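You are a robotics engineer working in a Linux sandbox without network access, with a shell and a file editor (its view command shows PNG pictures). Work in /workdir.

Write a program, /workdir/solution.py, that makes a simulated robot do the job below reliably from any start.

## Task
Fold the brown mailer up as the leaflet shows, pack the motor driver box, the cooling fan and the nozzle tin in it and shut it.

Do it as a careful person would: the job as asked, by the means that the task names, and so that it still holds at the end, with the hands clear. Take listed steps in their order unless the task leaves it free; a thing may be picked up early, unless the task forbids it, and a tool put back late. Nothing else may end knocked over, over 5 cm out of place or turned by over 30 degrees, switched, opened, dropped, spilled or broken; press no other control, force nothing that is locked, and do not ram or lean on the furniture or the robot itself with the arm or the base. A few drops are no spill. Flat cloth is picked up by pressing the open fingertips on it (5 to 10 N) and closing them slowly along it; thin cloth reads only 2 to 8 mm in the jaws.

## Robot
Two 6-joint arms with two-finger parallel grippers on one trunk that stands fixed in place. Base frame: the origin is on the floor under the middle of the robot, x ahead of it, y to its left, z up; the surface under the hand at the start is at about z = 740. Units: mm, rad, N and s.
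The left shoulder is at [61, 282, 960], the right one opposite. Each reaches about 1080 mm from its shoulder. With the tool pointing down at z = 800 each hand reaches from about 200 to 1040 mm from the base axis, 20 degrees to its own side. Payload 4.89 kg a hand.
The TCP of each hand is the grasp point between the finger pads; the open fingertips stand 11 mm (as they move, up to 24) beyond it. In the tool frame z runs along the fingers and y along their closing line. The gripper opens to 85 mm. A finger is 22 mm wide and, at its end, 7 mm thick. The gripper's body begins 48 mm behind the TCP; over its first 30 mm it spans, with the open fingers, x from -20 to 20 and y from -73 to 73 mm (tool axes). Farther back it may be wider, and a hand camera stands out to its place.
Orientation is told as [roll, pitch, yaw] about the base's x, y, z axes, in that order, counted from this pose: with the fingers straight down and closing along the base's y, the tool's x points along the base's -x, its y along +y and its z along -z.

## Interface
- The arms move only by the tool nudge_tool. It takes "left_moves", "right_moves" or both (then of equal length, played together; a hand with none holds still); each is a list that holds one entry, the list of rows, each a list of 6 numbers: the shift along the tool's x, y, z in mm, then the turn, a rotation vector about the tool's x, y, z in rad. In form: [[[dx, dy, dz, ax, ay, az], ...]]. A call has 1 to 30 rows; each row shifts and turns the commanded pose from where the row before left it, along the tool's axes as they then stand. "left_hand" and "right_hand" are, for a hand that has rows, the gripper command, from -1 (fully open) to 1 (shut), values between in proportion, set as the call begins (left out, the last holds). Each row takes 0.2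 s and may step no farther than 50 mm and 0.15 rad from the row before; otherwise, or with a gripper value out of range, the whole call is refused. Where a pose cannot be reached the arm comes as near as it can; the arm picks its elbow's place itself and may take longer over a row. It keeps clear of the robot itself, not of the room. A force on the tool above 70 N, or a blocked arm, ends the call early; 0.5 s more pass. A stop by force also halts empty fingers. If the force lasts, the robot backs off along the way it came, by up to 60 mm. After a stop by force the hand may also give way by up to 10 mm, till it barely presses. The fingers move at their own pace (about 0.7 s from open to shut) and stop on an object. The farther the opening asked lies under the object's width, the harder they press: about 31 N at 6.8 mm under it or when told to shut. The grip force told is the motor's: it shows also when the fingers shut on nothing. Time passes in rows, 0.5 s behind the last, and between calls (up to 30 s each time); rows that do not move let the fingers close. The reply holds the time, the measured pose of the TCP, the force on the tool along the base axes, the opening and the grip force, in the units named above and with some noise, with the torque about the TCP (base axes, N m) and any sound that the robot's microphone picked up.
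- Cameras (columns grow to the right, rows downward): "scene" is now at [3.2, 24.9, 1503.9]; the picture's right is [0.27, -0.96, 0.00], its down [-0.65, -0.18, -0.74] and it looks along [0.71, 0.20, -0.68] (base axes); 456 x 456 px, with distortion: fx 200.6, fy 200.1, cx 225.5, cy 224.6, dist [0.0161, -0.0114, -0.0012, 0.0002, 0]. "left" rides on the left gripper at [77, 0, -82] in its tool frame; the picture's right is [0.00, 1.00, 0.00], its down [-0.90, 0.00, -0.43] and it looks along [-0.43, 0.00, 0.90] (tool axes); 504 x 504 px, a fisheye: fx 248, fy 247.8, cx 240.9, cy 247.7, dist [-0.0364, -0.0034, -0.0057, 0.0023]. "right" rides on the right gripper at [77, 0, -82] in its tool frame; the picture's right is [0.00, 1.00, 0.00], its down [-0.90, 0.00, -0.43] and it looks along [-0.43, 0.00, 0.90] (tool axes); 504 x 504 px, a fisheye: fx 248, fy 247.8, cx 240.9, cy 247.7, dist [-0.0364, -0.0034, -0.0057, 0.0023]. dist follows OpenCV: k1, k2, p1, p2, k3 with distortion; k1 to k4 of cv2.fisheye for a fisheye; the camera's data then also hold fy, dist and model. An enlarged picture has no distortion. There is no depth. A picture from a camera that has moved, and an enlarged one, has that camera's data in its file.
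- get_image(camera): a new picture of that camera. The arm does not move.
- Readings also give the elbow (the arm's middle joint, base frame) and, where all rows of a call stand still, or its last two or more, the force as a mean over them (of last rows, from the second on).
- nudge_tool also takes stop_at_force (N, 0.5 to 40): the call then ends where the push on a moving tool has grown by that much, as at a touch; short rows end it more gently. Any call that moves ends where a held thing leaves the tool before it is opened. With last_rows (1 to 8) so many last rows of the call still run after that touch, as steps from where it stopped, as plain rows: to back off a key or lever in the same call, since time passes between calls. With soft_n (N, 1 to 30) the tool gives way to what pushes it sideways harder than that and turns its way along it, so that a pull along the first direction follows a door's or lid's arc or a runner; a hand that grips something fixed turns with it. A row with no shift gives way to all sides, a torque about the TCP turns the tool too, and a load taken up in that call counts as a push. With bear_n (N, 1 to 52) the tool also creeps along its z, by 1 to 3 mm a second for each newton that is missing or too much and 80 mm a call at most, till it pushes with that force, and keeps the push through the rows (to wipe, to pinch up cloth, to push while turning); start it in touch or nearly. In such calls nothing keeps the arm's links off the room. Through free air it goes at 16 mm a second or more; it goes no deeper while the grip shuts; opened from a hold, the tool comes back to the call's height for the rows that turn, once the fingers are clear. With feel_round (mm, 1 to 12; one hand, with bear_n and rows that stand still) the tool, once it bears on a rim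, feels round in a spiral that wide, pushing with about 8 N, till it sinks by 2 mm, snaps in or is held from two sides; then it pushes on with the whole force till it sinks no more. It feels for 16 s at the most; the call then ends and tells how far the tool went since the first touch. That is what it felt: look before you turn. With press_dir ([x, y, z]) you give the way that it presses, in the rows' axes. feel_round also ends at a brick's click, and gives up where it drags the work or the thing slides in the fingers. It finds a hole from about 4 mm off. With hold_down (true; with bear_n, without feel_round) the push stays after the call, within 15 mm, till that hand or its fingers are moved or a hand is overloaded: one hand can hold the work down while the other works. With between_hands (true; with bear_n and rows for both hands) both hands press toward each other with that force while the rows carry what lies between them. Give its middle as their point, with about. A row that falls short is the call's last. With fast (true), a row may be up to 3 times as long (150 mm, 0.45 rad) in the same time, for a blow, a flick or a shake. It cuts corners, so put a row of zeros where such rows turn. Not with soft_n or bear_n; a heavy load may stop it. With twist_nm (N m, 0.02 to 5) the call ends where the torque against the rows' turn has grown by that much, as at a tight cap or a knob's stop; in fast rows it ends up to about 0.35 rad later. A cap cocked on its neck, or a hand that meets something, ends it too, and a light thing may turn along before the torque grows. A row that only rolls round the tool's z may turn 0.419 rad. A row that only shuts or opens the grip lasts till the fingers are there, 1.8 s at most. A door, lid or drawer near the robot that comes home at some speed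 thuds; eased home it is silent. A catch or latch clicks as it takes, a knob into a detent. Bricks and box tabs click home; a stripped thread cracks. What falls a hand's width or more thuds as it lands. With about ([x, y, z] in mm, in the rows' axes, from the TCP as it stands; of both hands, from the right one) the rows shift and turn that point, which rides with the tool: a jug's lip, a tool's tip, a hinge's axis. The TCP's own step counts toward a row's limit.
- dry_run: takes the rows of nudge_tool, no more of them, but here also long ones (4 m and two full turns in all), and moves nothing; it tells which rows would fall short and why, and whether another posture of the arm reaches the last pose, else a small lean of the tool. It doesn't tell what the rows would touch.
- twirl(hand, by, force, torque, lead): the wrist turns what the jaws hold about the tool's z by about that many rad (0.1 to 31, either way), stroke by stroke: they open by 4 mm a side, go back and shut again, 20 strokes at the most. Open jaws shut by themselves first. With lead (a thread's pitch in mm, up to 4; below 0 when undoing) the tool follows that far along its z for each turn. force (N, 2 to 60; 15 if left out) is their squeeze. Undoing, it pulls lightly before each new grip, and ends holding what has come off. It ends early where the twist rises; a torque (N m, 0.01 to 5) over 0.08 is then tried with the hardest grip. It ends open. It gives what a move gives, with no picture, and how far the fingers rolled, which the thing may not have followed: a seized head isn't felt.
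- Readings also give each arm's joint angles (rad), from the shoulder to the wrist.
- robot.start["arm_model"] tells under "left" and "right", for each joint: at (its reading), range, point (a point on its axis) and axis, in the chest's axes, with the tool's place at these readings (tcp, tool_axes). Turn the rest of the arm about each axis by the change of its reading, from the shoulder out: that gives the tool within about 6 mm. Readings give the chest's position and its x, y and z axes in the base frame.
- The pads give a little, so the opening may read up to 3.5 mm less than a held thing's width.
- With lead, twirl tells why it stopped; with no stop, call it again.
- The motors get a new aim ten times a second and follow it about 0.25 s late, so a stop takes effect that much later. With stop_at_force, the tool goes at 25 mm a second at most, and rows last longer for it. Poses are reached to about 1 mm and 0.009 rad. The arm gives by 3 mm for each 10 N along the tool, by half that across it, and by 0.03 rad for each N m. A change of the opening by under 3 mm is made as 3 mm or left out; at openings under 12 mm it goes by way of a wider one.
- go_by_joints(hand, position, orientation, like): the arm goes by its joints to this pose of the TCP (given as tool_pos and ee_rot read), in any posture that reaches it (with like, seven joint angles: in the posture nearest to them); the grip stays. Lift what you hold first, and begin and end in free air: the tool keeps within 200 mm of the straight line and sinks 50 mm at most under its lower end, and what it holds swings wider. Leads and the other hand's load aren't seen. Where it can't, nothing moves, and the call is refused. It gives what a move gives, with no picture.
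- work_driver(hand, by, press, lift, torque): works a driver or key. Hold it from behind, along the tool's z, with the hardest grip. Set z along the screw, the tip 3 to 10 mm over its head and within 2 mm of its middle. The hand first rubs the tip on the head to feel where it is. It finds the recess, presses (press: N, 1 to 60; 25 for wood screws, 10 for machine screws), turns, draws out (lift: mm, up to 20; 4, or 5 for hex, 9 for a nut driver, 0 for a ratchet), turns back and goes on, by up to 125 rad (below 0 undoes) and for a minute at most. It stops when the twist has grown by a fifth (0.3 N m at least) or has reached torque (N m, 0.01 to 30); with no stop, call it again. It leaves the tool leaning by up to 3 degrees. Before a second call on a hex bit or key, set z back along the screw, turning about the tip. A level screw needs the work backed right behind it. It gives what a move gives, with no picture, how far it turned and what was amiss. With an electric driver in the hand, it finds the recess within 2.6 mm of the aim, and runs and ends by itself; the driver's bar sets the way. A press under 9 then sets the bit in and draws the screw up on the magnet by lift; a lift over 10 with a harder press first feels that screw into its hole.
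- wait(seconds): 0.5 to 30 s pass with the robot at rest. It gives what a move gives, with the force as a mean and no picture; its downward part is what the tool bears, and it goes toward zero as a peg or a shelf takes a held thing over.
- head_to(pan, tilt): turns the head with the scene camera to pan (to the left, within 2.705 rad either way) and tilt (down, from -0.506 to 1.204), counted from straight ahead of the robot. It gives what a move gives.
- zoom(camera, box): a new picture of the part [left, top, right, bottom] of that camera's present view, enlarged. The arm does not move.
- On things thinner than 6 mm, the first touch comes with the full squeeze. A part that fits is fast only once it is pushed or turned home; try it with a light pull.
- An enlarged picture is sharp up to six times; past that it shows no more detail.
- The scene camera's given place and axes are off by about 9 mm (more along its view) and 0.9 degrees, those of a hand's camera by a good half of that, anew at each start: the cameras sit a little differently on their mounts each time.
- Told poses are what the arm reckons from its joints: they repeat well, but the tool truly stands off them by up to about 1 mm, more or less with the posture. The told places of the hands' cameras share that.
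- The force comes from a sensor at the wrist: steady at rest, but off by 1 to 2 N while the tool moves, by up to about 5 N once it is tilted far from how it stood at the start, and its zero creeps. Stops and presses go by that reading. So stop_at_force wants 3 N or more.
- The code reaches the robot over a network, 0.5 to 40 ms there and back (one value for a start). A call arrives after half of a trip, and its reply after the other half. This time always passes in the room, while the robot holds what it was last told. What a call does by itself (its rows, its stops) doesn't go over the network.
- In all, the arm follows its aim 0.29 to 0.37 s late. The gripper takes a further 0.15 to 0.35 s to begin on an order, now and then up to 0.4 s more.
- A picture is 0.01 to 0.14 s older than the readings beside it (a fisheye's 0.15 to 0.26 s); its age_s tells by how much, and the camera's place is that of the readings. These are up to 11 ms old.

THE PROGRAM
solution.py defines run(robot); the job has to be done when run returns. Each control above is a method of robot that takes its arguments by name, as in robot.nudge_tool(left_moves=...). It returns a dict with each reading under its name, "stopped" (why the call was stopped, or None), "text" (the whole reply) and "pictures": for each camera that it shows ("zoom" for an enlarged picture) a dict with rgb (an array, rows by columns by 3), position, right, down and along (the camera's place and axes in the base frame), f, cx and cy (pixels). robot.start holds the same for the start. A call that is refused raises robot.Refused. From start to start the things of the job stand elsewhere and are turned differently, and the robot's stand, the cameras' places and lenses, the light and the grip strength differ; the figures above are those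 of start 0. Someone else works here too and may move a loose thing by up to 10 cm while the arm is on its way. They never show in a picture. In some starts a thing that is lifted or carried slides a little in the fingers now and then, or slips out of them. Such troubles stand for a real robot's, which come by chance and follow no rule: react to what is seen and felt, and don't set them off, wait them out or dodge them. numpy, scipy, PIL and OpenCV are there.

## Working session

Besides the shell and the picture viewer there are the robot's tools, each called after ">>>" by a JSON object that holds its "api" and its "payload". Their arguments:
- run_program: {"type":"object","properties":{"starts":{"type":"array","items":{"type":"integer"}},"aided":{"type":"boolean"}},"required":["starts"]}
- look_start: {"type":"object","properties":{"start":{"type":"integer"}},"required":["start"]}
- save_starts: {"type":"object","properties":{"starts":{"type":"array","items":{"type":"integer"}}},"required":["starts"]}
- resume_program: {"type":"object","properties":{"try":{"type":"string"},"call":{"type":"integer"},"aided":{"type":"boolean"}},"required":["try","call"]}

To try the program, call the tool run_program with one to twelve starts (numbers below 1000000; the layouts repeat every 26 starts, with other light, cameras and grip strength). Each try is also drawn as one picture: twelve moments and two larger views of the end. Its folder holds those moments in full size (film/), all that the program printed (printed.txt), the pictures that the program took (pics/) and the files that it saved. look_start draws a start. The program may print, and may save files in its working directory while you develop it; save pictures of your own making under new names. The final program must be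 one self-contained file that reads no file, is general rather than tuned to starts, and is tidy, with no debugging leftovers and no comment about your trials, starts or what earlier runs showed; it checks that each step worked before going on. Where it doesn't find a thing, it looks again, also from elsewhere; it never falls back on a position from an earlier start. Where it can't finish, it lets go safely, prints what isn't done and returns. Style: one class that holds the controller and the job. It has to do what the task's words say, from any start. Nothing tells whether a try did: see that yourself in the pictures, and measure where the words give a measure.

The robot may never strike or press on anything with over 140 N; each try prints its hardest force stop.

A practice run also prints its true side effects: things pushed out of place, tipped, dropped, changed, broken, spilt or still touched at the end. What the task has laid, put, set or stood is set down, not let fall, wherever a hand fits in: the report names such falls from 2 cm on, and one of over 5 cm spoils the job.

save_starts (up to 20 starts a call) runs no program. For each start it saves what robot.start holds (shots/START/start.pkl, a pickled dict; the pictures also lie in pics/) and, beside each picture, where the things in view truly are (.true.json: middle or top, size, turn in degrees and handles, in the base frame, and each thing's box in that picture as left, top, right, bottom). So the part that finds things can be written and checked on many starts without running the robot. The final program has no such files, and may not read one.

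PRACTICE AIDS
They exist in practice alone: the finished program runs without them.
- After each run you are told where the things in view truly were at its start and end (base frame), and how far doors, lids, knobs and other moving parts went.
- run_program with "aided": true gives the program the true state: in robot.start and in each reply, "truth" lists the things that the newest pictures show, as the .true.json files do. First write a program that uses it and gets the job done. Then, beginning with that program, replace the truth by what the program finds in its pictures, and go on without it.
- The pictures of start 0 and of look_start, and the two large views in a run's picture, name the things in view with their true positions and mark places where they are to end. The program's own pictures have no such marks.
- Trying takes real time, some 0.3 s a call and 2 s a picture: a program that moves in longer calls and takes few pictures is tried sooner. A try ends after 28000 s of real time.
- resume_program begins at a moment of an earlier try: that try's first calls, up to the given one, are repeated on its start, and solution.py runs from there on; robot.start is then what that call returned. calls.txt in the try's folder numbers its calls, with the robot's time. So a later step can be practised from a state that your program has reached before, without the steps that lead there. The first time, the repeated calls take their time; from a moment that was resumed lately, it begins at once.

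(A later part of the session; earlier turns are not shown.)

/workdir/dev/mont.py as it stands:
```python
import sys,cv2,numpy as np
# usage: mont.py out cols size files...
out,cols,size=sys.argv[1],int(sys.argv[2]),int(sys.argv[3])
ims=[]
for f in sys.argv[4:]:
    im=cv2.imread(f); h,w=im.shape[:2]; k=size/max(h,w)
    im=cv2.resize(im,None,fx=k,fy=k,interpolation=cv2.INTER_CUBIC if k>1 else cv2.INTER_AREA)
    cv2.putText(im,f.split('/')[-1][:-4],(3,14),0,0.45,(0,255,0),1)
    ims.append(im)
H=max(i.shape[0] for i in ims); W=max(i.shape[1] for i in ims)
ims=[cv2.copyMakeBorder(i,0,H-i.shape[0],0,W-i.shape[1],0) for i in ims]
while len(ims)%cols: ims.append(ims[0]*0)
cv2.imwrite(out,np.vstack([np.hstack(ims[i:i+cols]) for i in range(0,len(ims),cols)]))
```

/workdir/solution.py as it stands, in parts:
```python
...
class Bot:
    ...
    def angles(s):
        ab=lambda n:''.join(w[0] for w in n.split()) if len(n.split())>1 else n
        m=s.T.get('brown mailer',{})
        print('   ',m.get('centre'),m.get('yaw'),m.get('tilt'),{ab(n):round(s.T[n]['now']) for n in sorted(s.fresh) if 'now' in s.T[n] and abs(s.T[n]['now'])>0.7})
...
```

```bash
cd /workdir
cat > dev/core.py <<'E'
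import math

import cv2
import numpy as np
from scipy.spatial.transform import Rotation

TABLE = 740.0
HALF = 1.4
DOWN = np.diag([-1.0, 1.0, -1.0])
UPRIGHT = np.array([[0.0, -1, 0], [-1, 0, 0], [0, 0, -1]])
HAND = {1: "right", -1: "left"}


def vec(*values):
    return np.array(values, float)


def sin(degrees):
    return math.sin(math.radians(degrees))


def cos(degrees):
    return math.cos(math.radians(degrees))


def turn(axis, degrees):
    axis = np.asarray(axis, float)
    return Rotation.from_rotvec(axis / np.linalg.norm(axis) * math.radians(degrees)).as_matrix()


def spin(degrees):
    return turn((0, 0, 1), degrees)


def attitude(roll=0.0, lean=0.0, toward=0.0):
    """Tool axes in the mailer's frame: rolled about the vertical, then the wrist leant toward an azimuth."""
    return turn((-sin(toward), cos(toward), 0), lean) @ spin(roll) @ UPRIGHT


def tip_reach(opening):
    """How far the fingertips stand beyond the TCP."""
    return math.sqrt(57.0 ** 2 - (opening / 2 - 6.3) ** 2) - 32.95


def mirrored(points):
    return [(-u, v) for u, v in reversed(points)]


def symmetric(half):
    return list(half) + mirrored(half)


def make_panels():
    """name: (parent, point on the crease, crease axis, outline), all on the flat blank."""
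    notch = [(11 * sin(a), -125.5 + 11 * cos(a)) for a in (15, 45, 70, 90)]
    corner = [(54 + 18 * cos(a), 279 + 18 * sin(a)) for a in (0, 22, 45, 68, 90)]
    panels = {
        "base": (None, (0, 0), (1, 0, 0), symmetric([(88.3, -56.5), (88.3, 56.5)])),
        "front": ("base", (0, -56.5), (-1, 0, 0), symmetric(notch + [(85, -125.5), (85, -56.5)])),
        "back": ("base", (0, 56.5), (1, 0, 0), symmetric([(85, 56.5), (85, 125.7)])),
        "lid": ("back", (0, 125.7), (1, 0, 0), symmetric([(77.2, 125.7), (77.2, 235.1)])),
        "tuck": ("lid", (0, 235.1), (1, 0, 0), symmetric([(72, 235.1)] + corner)),
    }
    ear = [(85, 59.3), (134, 59.3), (137.3, 62.5), (137.3, 108), (113, 122), (85, 123.5)]
    wing = [(77.2, 128.5), (87, 130), (100, 136), (115, 148), (127, 161), (137, 175), (137, 208), (77.2, 228)]
    right = {
        "front_ear": ("front", 85, [(u, -v) for u, v in reversed(ear)]),
        "back_ear": ("back", 85, ear),
        "wing": ("lid", 77.2, wing),
        "outer": ("base", 88.3, [(88.3, -58), (157.4, -58), (157.4, 58), (88.3, 58)]),
        "top": ("outer", 157.4, [(157.4, -54), (164.1, -54), (164.1, 54), (157.4, 54)]),
        "inner": ("top", 164.1, [(164.1, -54), (230.5, -50.5), (230.5, 50.5), (164.1, 54)]),
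    }
    for side, hand in HAND.items():
        for name, (parent, u, outline) in right.items():
            parent = f"{hand}_{parent}" if parent in right else parent
            outline = outline if side > 0 else mirrored(outline)
            panels[f"{hand}_{name}"] = (parent, (side * u, 0), (0, -side, 0), outline)
    return panels


PANELS = make_panels()


def fold(angles):
    """Rotation and shift of each panel from the flat blank, for these crease angles."""
    placed = {}
    for name, (parent, point, axis, _) in PANELS.items():
        if parent is None:
            placed[name] = (np.eye(3), np.zeros(3))
            continue
        rot, shift = placed[parent]
        pivot, bend = vec(*point, HALF), turn(axis, angles.get(name, 0.0))
        placed[name] = (rot @ bend, shift + rot @ (pivot - bend @ pivot))
    return placed


class Setback(Exception):
    """A step did not work."""


class Motion:
    def __init__(self, robot):
        self.robot = robot
        self.reading = robot.start
        self.aim = {hand: self.pose(hand) for hand in HAND.values()}
        self.opening = {hand: max(0.0, min(85.0, robot.start[f"{hand}_gripper_width"])) for hand in HAND.values()}
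        self.origin, self.yaw = vec(0, 0, TABLE), 0.0

    def pose(self, hand):
        rot = Rotation.from_euler("xyz", self.reading[f"{hand}_ee_rot"]).as_matrix() @ DOWN
        return np.array(self.reading[f"{hand}_tool_pos"], float), rot

    def rows(self, hand, path, step):
        """Rows that lead the commanded pose along the path, and the pose after each of them."""
        pos, rot = self.aim[hand]
        rows, poses = [], []
        for goal, goal_rot, *pace in path:
            twist = Rotation.from_matrix(rot.T @ goal_rot).as_rotvec()
            stride = pace[0] if pace and pace[0] else step
            count = max(1, math.ceil(max(np.linalg.norm(goal - pos) / stride, np.linalg.norm(twist) / 0.148)))
            shift, part = (goal - pos) / count, Rotation.from_rotvec(twist / count).as_matrix()
            for _ in range(count):
                rows.append([float(x) for x in (*(rot.T @ shift), *(twist / count))])
                pos, rot = pos + shift, rot @ part
                poses.append((pos, rot))
        return rows, poses

    def move(self, paths, step=45.0, openings=None, **options):
        """Leads one hand or both along paths of base-frame poses."""
        plans = {hand: self.rows(hand, path, step) for hand, path in paths.items()}
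        total = max(len(rows) for rows, _ in plans.values())
        for rows, poses in plans.values():
            poses += [poses[-1]] * (total - len(rows))
            rows += [[0.0] * 6] * (total - len(rows))
        for first in range(0, total, 30):
            call = dict(options)
            for hand, (rows, _) in plans.items():
                call[f"{hand}_moves"] = [rows[first:first + 30]]
                if first == 0 and (openings or {}).get(hand) is not None:
                    self.opening[hand] = openings[hand]
                    call[f"{hand}_hand"] = 1 - 2 * openings[hand] / 85
            self.reading = self.robot.nudge_tool(**call)
            if self.reading["stopped"]:
                for hand in plans:
                    self.aim[hand] = self.pose(hand)
                raise Setback(self.reading["stopped"])
            for hand, (_, poses) in plans.items():
                self.aim[hand] = poses[min(first + 30, total) - 1]

    def place(self, side, point, att, opening, pace=None):
        """Base-frame pose with the fingertips' middle at a point of the mailer's frame, mirrored for the left."""
        flip = np.diag([float(side), 1, 1])
        rot = spin(self.yaw) @ flip @ att @ np.diag([1.0, side, 1])
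        return self.origin + spin(self.yaw) @ flip @ vec(*point) - rot[:, 2] * tip_reach(opening), rot, pace

    def path(self, side, points, opening=None):
        opening = self.opening[HAND[side]] if opening is None else opening
        return [self.place(side, point, att, opening, *pace) for point, att, *pace in points]

    def go(self, side, points, opening=None, step=45.0, **options):
        hand = HAND[side]
        self.move({hand: self.path(side, points, opening)}, step, {hand: opening}, **options)

    def tip(self, side):
        """Measured middle of the fingertips in the mailer's frame, mirrored for the left."""
        hand = HAND[side]
        pos, rot = self.pose(hand)
        tip = pos + rot[:, 2] * tip_reach(max(0.0, self.reading[f"{hand}_gripper_width"]))
        return vec(side, 1, 1) * (spin(self.yaw).T @ (tip - self.origin))

    def force(self, side):
        return vec(side, 1, 1) * (spin(self.yaw).T @ np.array(self.reading[f"{HAND[side]}_wrist_force"]))

    def bear_down(self, side, newtons, rows=5):
        hand = HAND[side]
        rot = self.aim[hand][1]
        down = [float(x) for x in rot.T @ vec(0, 0, -1)]
        self.move({hand: [self.aim[hand]] * rows}, bear_n=newtons, hold_down=True, press_dir=down)
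        self.aim[hand] = (self.pose(hand)[0] - vec(0, 0, 0.3 * newtons), rot)

    def still(self, side, rows=1, opening=None):
        hand = HAND[side]
        self.move({hand: [self.aim[hand]] * rows}, openings={hand: opening})
E
cat > dev/dbg.py <<'E'

np.set_printoptions(precision=1, suppress=True, linewidth=220)
TN={'front wall':'front','back wall':'back','lid':'lid','tuck flap':'tuck'}
for _h in ('left','right'):
    for _a,_b in (('front ear','front_ear'),('back ear','back_ear'),('lid wing','wing'),('outer wall','outer'),('wall top','top'),('inner wall','inner')): TN[f'{_h} {_a}']=f'{_h}_{_b}'
class Spy:
    """wraps the robot: counts calls, keeps the newest truth"""
    def __init__(s,robot): s.r=robot; s.start=robot.start; s.Refused=robot.Refused; s.n=0; s.T={}; s.note(robot.start)
    def note(s,r):
        if r.get('truth') is not None:
            s.fresh={t['name'].replace('brown mailer ',''):t for t in r['truth']}; s.T.update(s.fresh)
        for l in r.get('text','').split('\n'):
            if any(w in l for w in ('sound','heard','click','thud','short of','fell short')): print('  >>',s.n,l[:200])
        return r
    def __getattr__(s,k):
        def f(**a):
            s.n+=1; return s.note(getattr(s.r,k)(**a))
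        return f
class Dbg:
    def true_angles(s): return {TN[n]:t['now'] for n,t in s.robot.fresh.items() if n in TN}
    def true_pose(s):
        from scipy.optimize import least_squares
        T=s.robot.T; F=s.robot.fresh; m=T['brown mailer']
        P={'front wall':(0,-56.5),'back wall':(0,56.5),'left outer wall':(-88.3,0),'right outer wall':(88.3,0)}
        pairs=[((0,0),m['centre'][:2])]+[(P[n],F[n]['pivot'][:2]) for n in P if n in F]
        for h,sd in (('left',-1),('right',1)):
            n=h+' inner wall'
            if n in F and abs(F[n]['centre'][2]-741.4)<1.5 and abs(F[n]['now'])<3: pairs+=[((sd*198.1,0),F[n]['centre'][:2]),((sd*224.4,0),F[n]['handles'][0][:2]),((sd*164.1,0),F[n]['pivot'][:2])]
        def res(x): return np.r_[np.concatenate([x[:2]+spin(x[2])[:2,:2]@vec(*a)-b for a,b in pairs]),x[2]-m['yaw']]
        return least_squares(res,vec(*m['centre'][:2],m['yaw'])).x
    def use_truth(s):
        x=s.true_pose(); s.origin=vec(x[0],x[1],TABLE); s.yaw=x[2]
    def log(s,tag,side=None):
        out=f"{tag} #{s.robot.n} t{s.reading['time_s']:.0f}"
        if side: out+=f" tip{s.tip(side)} F{s.force(side)} w{s.reading[HAND[side]+'_gripper_width']:.0f}"
        if hasattr(s.robot,'fresh'):
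            x=s.true_pose(); d=(spin(s.yaw).T@(vec(x[0],x[1],TABLE)-s.origin))[:2]
            ab=lambda n:''.join(w[0] for w in n.split('_')) if '_' in n else n
            out+=f" off{np.r_[d,x[2]-s.yaw]} "+('tilt%d '%s.robot.T['brown mailer']['tilt'] if s.robot.T['brown mailer']['tilt'] else '')+' '.join(f'{ab(n)}={a:.0f}' for n,a in sorted(s.true_angles().items()) if abs(a)>1.5)
        print(out)
    def snap(s,c=(0,20,60),half=200):
        if not hasattr(s,'_cam'): s._cam=s.robot.start.get('pictures',{}).get('scene') or s.robot.get_image(camera='scene')['pictures']['scene']
        cam=s._cam; q=s.origin+spin(s.yaw)@vec(*c)-cam['position']; z=q@cam['along']
        x=cam['cx']+cam['f']*(q@cam['right'])/z; y=cam['cy']+cam['f']*(q@cam['down'])/z; h=cam['f']*half/z
        s.robot.zoom(camera='scene',box=[int(x-h),int(y-h),int(x+h),int(y+h)])
E
cat > dev/fold.py <<'E'


class Folding(Motion):
    def hold(self, side, point, att, opening, newtons=30):
        u, v = point
        self.go(side, [((u, v, 70), att), ((u, v, 14), att, 30), ((u, v, 3), att, 6)], opening)
        self.bear_down(side, newtons)

    def touch_edge(self, side, edge, inward, att, preload):
        """Sets the shut fingertips on the table beside an edge and pushes on it. Returns the tip's commanded place."""
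        edge, inward = vec(*edge, 0), vec(*inward, 0)
        start = edge - inward * 13
        self.go(side, [(start + (0, 0, 45), att), (start + (0, 0, 8), att, 25), (start - (0, 0, 3), att, 6)], 0)
        self.log('table', side)
        floor = vec(0, 0, max(self.tip(side)[2], -2.0) - 0.8)
        rest = self.force(side)
        self.go(side, [(start + floor, att), (edge - inward * (6.5 - preload) + floor, att)], step=4)
        self.log('edge', side)
        return edge - inward * (6.5 - preload) + floor

    def peel(self, side, edge, inward, length, att, preload, angle):
        """Raises a flap that lies flat by the friction of a finger on its edge."""
        start = self.touch_edge(side, edge, inward, att, preload)
        inward, radius = vec(*inward, 0), length - preload
        arc = [(start + inward * (radius * (1 - cos(a)) - HALF * sin(a)) + (0, 0, radius * sin(a) + HALF * (1 - cos(a))), att)
               for a in np.linspace(0, angle, int(angle / 5) + 1)[1:]]
        self.go(side, arc)
        self.log('peeled', side)

    def raise_back(self):
        self.hold(-1, (0, -35), attitude(0, 15, -90), 85)
        self.log('held', -1)
        att = attitude(0, 0, -90)
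        self.go(1, [((170, 150, 150), att)], 0)
        self.peel(1, (137, 191), (-1, 0), 60, att, 2.5, 50)
        stick = attitude(-90, 60, 0)
        self.go(1, [((165, 185, 55), att), ((165, 180, 50), stick), ((160, 180, 9), stick)])
        self.log('wing rest', 1)
        self.go(1, [((125, 180, 9), stick), ((112, 178, 30), stick), ((105, 170, 55), stick)], step=10)
        self.log('under wing', 1)
        self.snap()
        self.go(1, [((68, 140, 38), stick)], step=10)
        self.log('under lid', 1)

        def behind(a, r, att):
            gap = 10 if a < 100 else 8
            return (65, 56.5 + r * cos(a) + gap * sin(a), HALF + r * sin(a) - gap * cos(a)), att
        self.go(1, [behind(45, 85, attitude(-90, 62, 5)), behind(60, 70, attitude(-90, 62, 15)), behind(75, 55, attitude(-90, 60, 22))], step=10)
        self.log('75', 1)
        self.snap()
        self.go(1, [behind(90, 52, attitude(-90, 55, 25)), behind(105, 52, attitude(-90, 50, 28)), behind(120, 52, attitude(-90, 45, 30))], step=10)
        self.log('120', 1)
        self.snap()
        self.go(1, [behind(135, 52, attitude(-90, 40, 35)), behind(145, 52, attitude(-90, 35, 35))], step=10)
        self.log('145', 1)
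        self.go(1, [behind(155, 52, attitude(-90, 35, 35))], step=10)
        self.log('155', 1)
        self.snap()
        self.go(1, [behind(120, 52, attitude(-90, 45, 30)), behind(90, 52, attitude(-90, 55, 25)), behind(70, 52, attitude(-90, 55, 25)), ((170, 100, 50), attitude(-90, 55, 25))], step=20)
        self.log('released', 1)
        self.snap()
E
cat > dev/e7.py <<'E'
class Job(Folding,Dbg): pass
def run(robot):
    j=Job(Spy(robot)); j.use_truth()
    try:
        att=attitude()
        j.move({'left':j.path(-1,[((0,0,100),att)]),'right':[(vec(600,-350,1000),DOWN)]})
        j.hold(-1,(0,0),att,85,12)
        j.origin=vec(705,0,TABLE); j.yaw=-90
        j.go(-1,[((0,0,-1),att)],step=15); j.log('dragged',-1)
        j.go(-1,[((0,0,40),att)]); j.use_truth()
        j.raise_back()
    except Setback as e:
        print('SETBACK',str(e)[:200]); j.log('end'); j.snap()
E
cat > dev/mk.sh <<'E'
#!/bin/bash
cd /workdir; cat dev/core.py dev/dbg.py $(ls dev/vis.py 2>/dev/null) dev/fold.py dev/$1.py > solution.py; python3 -c "import ast;ast.parse(open('solution.py').read())"; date
E
chmod +x dev/mk.sh; dev/mk.sh e7
```

```text
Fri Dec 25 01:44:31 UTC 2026
```

>>> {"api": "run_program", "payload": {"starts": [5], "aided": true}}

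```text
start 5: the program ran to its end; ended at 41 s after 24 calls; force stops 0; side effects: mailer is still touched; picture: runs/018_start5/film.png
truly, at the start (base frame, mm): brown mailer middle [739.0, 32.0, 741.0], turned -87.0 degrees; motor driver box middle [756.0, 411.0, 748.0], turned 102.0 degrees; brown mailer inside top [743.0, 32.0, 743.0], turned -87.0 degrees; cooling fan middle [908.0, -200.0, 748.0], turned -96.0 degrees; nozzle tin middle [820.0, -271.0, 748.0], turned 49.0 degrees; brown mailer left inner wall middle [730.0, 230.0, 741.0], turned to 0.0 degrees (shut 90.0, open 0.0); brown mailer left wall top middle [732.0, 193.0, 741.0], turned to 0.0 degrees (shut 90.0, open 0.0); brown mailer left outer wall middle [733.0, 155.0, 741.0], turned to -0.0 degrees (shut 90.0, open 0.0); brown mailer right inner wall middle [748.0, -166.0, 741.0], turned to 0.0 degrees (shut 90.0, open 0.0); brown mailer left front ear middle [644.0, 138.0, 741.0], turned to -0.0 degrees (shut 90.0, open 0.0); brown mailer right wall top middle [746.0, -129.0, 741.0], turned to 0.0 degrees (shut 90.0, open 0.0); brown mailer right front ear middle [654.0, -82.0, 741.0], turned to -0.0 degrees (shut 90.0, open 0.0); brown mailer left back ear middle [824.0, 146.0, 741.0], turned to 0.0 degrees (shut 90.0, open 0.0); brown mailer right outer wall middle [744.0, -91.0, 741.0], turned to -0.0 degrees (shut 90.0, open 0.0); brown mailer front wall middle [648.0, 28.0, 741.0], turned to -0.0 degrees (shut 90.0, open 0.0); brown mailer left lid wing middle [914.0, 143.0, 741.0], turned to 0.0 degrees (shut 90.0, open 0.0)
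truly, at the end (base frame, mm): brown mailer middle [714.0, 15.0, 741.0], turned -84.0 degrees; motor driver box middle [756.0, 411.0, 748.0], turned 102.0 degrees; brown mailer inside top [718.0, 15.0, 743.0], turned -84.0 degrees; cooling fan middle [908.0, -200.0, 748.0], turned -96.0 degrees; nozzle tin middle [820.0, -271.0, 748.0], turned 49.0 degrees; brown mailer front wall middle [624.0, 6.0, 742.0], turned to 0.3 degrees (shut 90.0, open 0.0); brown mailer right back ear middle [814.0, -86.0, 742.0], turned to 0.0 degrees (shut 90.0, open 0.0); brown mailer right inner wall middle [733.0, -182.0, 742.0], turned to -0.0 degrees (shut 90.0, open 0.0); brown mailer right front ear middle [636.0, -103.0, 742.0], turned to 0.0 degrees (shut 90.0, open 0.0); brown mailer right wall top middle [730.0, -145.0, 742.0], turned to -0.1 degrees (shut 90.0, open 0.0); brown mailer left front ear middle [614.0, 116.0, 742.0], turned to 0.1 degrees (shut 90.0, open 0.0); brown mailer right outer wall middle [726.0, -108.0, 742.0], turned to 0.4 degrees (shut 90.0, open 0.0); brown mailer back wall middle [805.0, 24.0, 742.0], turned to -0.0 degrees (shut 90.0, open 0.0); brown mailer left outer wall middle [702.0, 137.0, 742.0], turned to 0.0 degrees (shut 90.0, open 0.0); brown mailer right lid wing middle [904.0, -70.0, 745.0], turned to 8.0 degrees (shut 90.0, open 0.0); brown mailer left wall top middle [699.0, 175.0, 742.0], turned to 0.0 degrees (shut 90.0, open 0.0)
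truly, parts that move: brown mailer left inner wall turns from 90 (shut) to 0 (open) degrees: 0 at the start, 0 to 0 on the way, 0 at the end; brown mailer left wall top turns from 90 (shut) to 0 (open) degrees: 0 at the start, 0 to 0 on the way, 0 at the end; brown mailer left outer wall turns from 90 (shut) to 0 (open) degrees: -0 at the start, -0 to 0.1 on the way, 0 at the end; brown mailer right inner wall turns from 90 (shut) to 0 (open) degrees: 0 at the start, 0 to 0 on the way, -0 at the end; brown mailer left front ear turns from 90 (shut) to 0 (open) degrees: -0 at the start, -0 to 0.1 on the way, 0.1 at the end; brown mailer right wall top turns from 90 (shut) to 0 (open) degrees: 0 at the start, -0.1 to 0 on the way, -0.1 at the end; brown mailer right front ear turns from 90 (shut) to 0 (open) degrees: -0 at the start, -0 to -0 on the way, 0 at the end; brown mailer left back ear turns from 90 (shut) to 0 (open) degrees: 0 at the start, 0 to 0 on the way, 0 at the end
dragged #4 t7 tip[1.7 2.4 2.5] F[3.9 3.3 9.8] w86 off[-12.7   9.    3.3] 
held #7 t12 tip[  0.2 -35.3   5. ] F[ 4.9 -7.4 29.8] w86 off[-0.1 -0.1 -0. ] 
table #9 t17 tip[150.8 191.7   0.2] F[-0.3  0.1  4.5] w0 off[-0.1 -0.1 -0.1] 
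edge #10 t19 tip[142.8 191.7  -0. ] F[2.8 2.2 1.6] w0 off[-0.   0.1  0.1] 
peeled #11 t22 tip[121.1 191.7  44. ] F[-0.3 -0.9 -0.5] w0 off[-0.2  0.9  0.5] rw=8
wing rest #12 t26 tip[160.3 180.3   9.5] F[-0.9  0.4  2.7] w0 off[-0.2  0.9  0.5] rw=8
under wing #13 t29 tip[104.3 170.1  54.7] F[-0.1  0.3  1.1] w0 off[-3.2  0.9  2.5] rw=8
under lid #15 t31 tip[ 67.3 140.4  37.7] F[-0.4  1.   1.5] w0 off[-3.2  0.9  2.5] rw=8
75 #16 t33 tip[64.4 80.5 51.7] F[0.5 1.1 1.4] w0 off[-3.2  0.9  2.4] rw=8
120 #18 t35 tip[64.4 37.6 50.1] F[0.4 1.2 1.2] w0 off[-3.2  0.8  2.3] rw=8
145 #20 t37 tip[64.9 18.7 37.7] F[-0.6  0.1  1.2] w0 off[-3.1  1.1  2.2] rw=8
155 #21 t38 tip[64.5 12.8 30.3] F[0.6 0.2 0.9] w0 off[-3.   1.1  2.3] 
released #23 t41 tip[169.4 100.3  49.9] F[0.7 0.9 1.4] w0 off[-3.   1.1  2.3] rw=8
```

```bash
cd /workdir; cat > dev/last.sh <<'E'
#!/bin/bash
# montage of the zoom pictures of the newest run: last.sh cols size
cd /workdir; R=$(ls -d runs/* | tail -1); python3 dev/mont.py /tmp/a.png ${1:-3} ${2:-400} $R/pics/*zoom.png; echo $R
E
chmod +x dev/last.sh; dev/last.sh 3 420
```

```text
runs/018_start5
```

View /tmp/a.png

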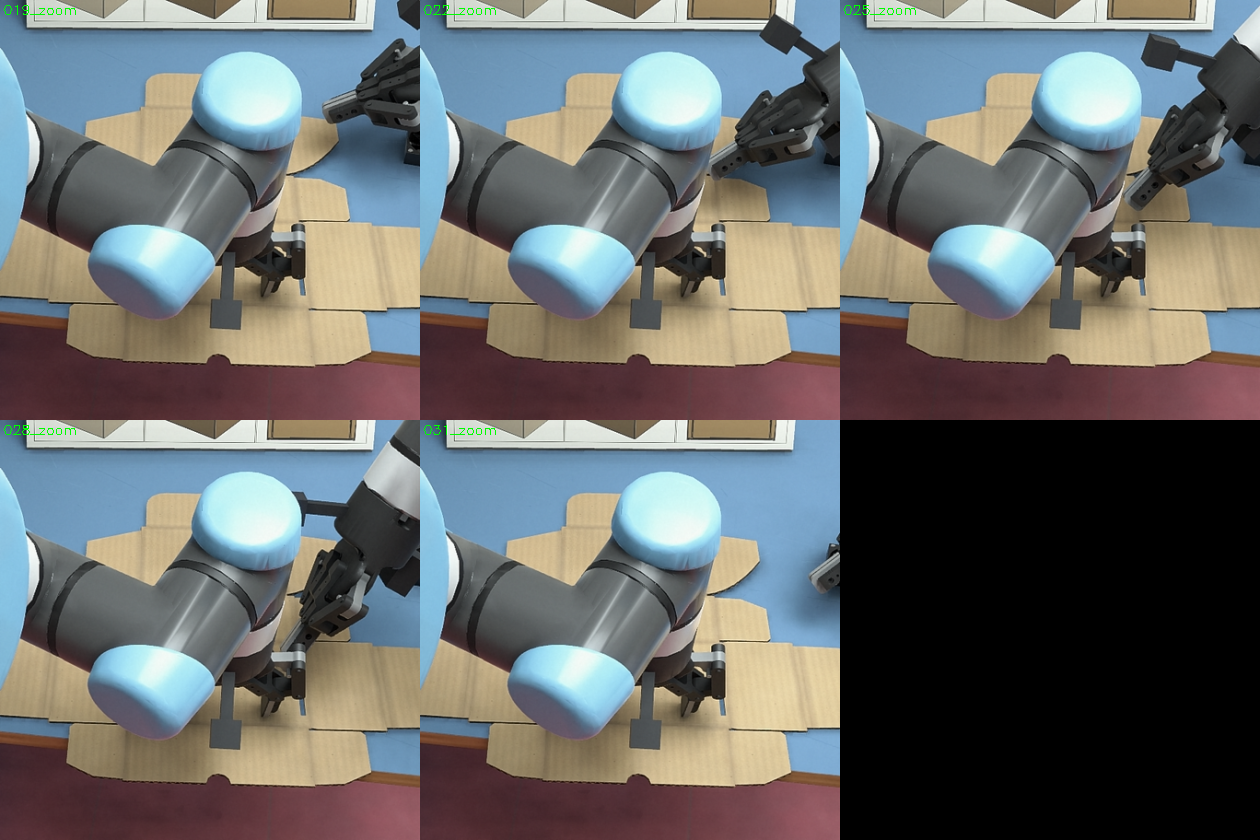

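```bash
cd /workdir && ls -la . dev runs | head -100
```

```text
.:
total 48
drwxr-xr-x  7 agent agent  4096 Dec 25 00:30 .
drwxr-xr-x 22 root  root   4096 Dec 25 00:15 ..
drwxr-xr-x  2 agent agent  4096 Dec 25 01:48 dev
drwxr-xr-x  2 agent agent  4096 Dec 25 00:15 pics
drwxr-xr-x 18 agent agent  4096 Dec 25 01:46 runs
drwxr-xr-x 28 agent agent  4096 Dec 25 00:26 shots
-rw-r--r--  1 agent agent 14523 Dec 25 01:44 solution.py
drwxr-xr-x  3 agent agent  4096 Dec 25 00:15 start0

dev:
total 76
drwxr-xr-x 2 agent agent 4096 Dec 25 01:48 .
drwxr-xr-x 7 agent agent 4096 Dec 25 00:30 ..
-rw-r--r-- 1 agent agent 1374 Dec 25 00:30 arm.py
-rw-r--r-- 1 agent agent 1076 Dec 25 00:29 cam.py
-rw-r--r-- 1 agent agent 7747 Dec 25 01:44 core.py
-rw-r--r-- 1 agent agent 3082 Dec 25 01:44 dbg.py
-rw-r--r-- 1 agent agent  724 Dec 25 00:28 e1.py
-rw-r--r-- 1 agent agent  690 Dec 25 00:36 e2.py
-rw-r--r-- 1 agent agent  587 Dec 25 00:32 e3.py
-rw-r--r-- 1 agent agent 1822 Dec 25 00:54 e4.py
-rw-r--r-- 1 agent agent  888 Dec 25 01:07 e5.py
-rw-r--r-- 1 agent agent 1049 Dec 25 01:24 e6.py
-rw-r--r-- 1 agent agent  506 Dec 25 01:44 e7.py
-rw-r--r-- 1 agent agent 3188 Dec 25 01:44 fold.py
-rwxr-xr-x 1 agent agent  198 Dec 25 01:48 last.sh
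-rw-r--r-- 1 agent agent 3742 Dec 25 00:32 lib.py
-rwxr-xr-x 1 agent agent  186 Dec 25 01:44 mk.sh
-rw-r--r-- 1 agent agent  659 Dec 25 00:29 mont.py

runs:
total 72
drwxr-xr-x 18 agent agent 4096 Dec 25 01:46 .
drwxr-xr-x  7 agent agent 4096 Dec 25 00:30 ..
drwxr-xr-x  3 agent agent 4096 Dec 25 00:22 002_start1
drwxr-xr-x  4 agent agent 4096 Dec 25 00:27 004_start1
drwxr-xr-x  4 agent agent 4096 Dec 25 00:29 005_start5
drwxr-xr-x  4 agent agent 4096 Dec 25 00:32 006_start5
drwxr-xr-x  4 agent agent 4096 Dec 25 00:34 007_start5
drwxr-xr-x  4 agent agent 4096 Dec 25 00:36 008_start5
drwxr-xr-x  4 agent agent 4096 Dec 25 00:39 009_start5
drwxr-xr-x  4 agent agent 4096 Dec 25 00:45 010_start5
drwxr-xr-x  4 agent agent 4096 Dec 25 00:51 011_start5
drwxr-xr-x  4 agent agent 4096 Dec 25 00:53 012_start5
drwxr-xr-x  4 agent agent 4096 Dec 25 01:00 013_start5
drwxr-xr-x  4 agent agent 4096 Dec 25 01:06 014_start5
drwxr-xr-x  4 agent agent 4096 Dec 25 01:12 015_start5
drwxr-xr-x  4 agent agent 4096 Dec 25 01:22 016_start5
drwxr-xr-x  3 agent agent 4096 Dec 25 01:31 017_start5
drwxr-xr-x  4 agent agent 4096 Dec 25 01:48 018_start5
```

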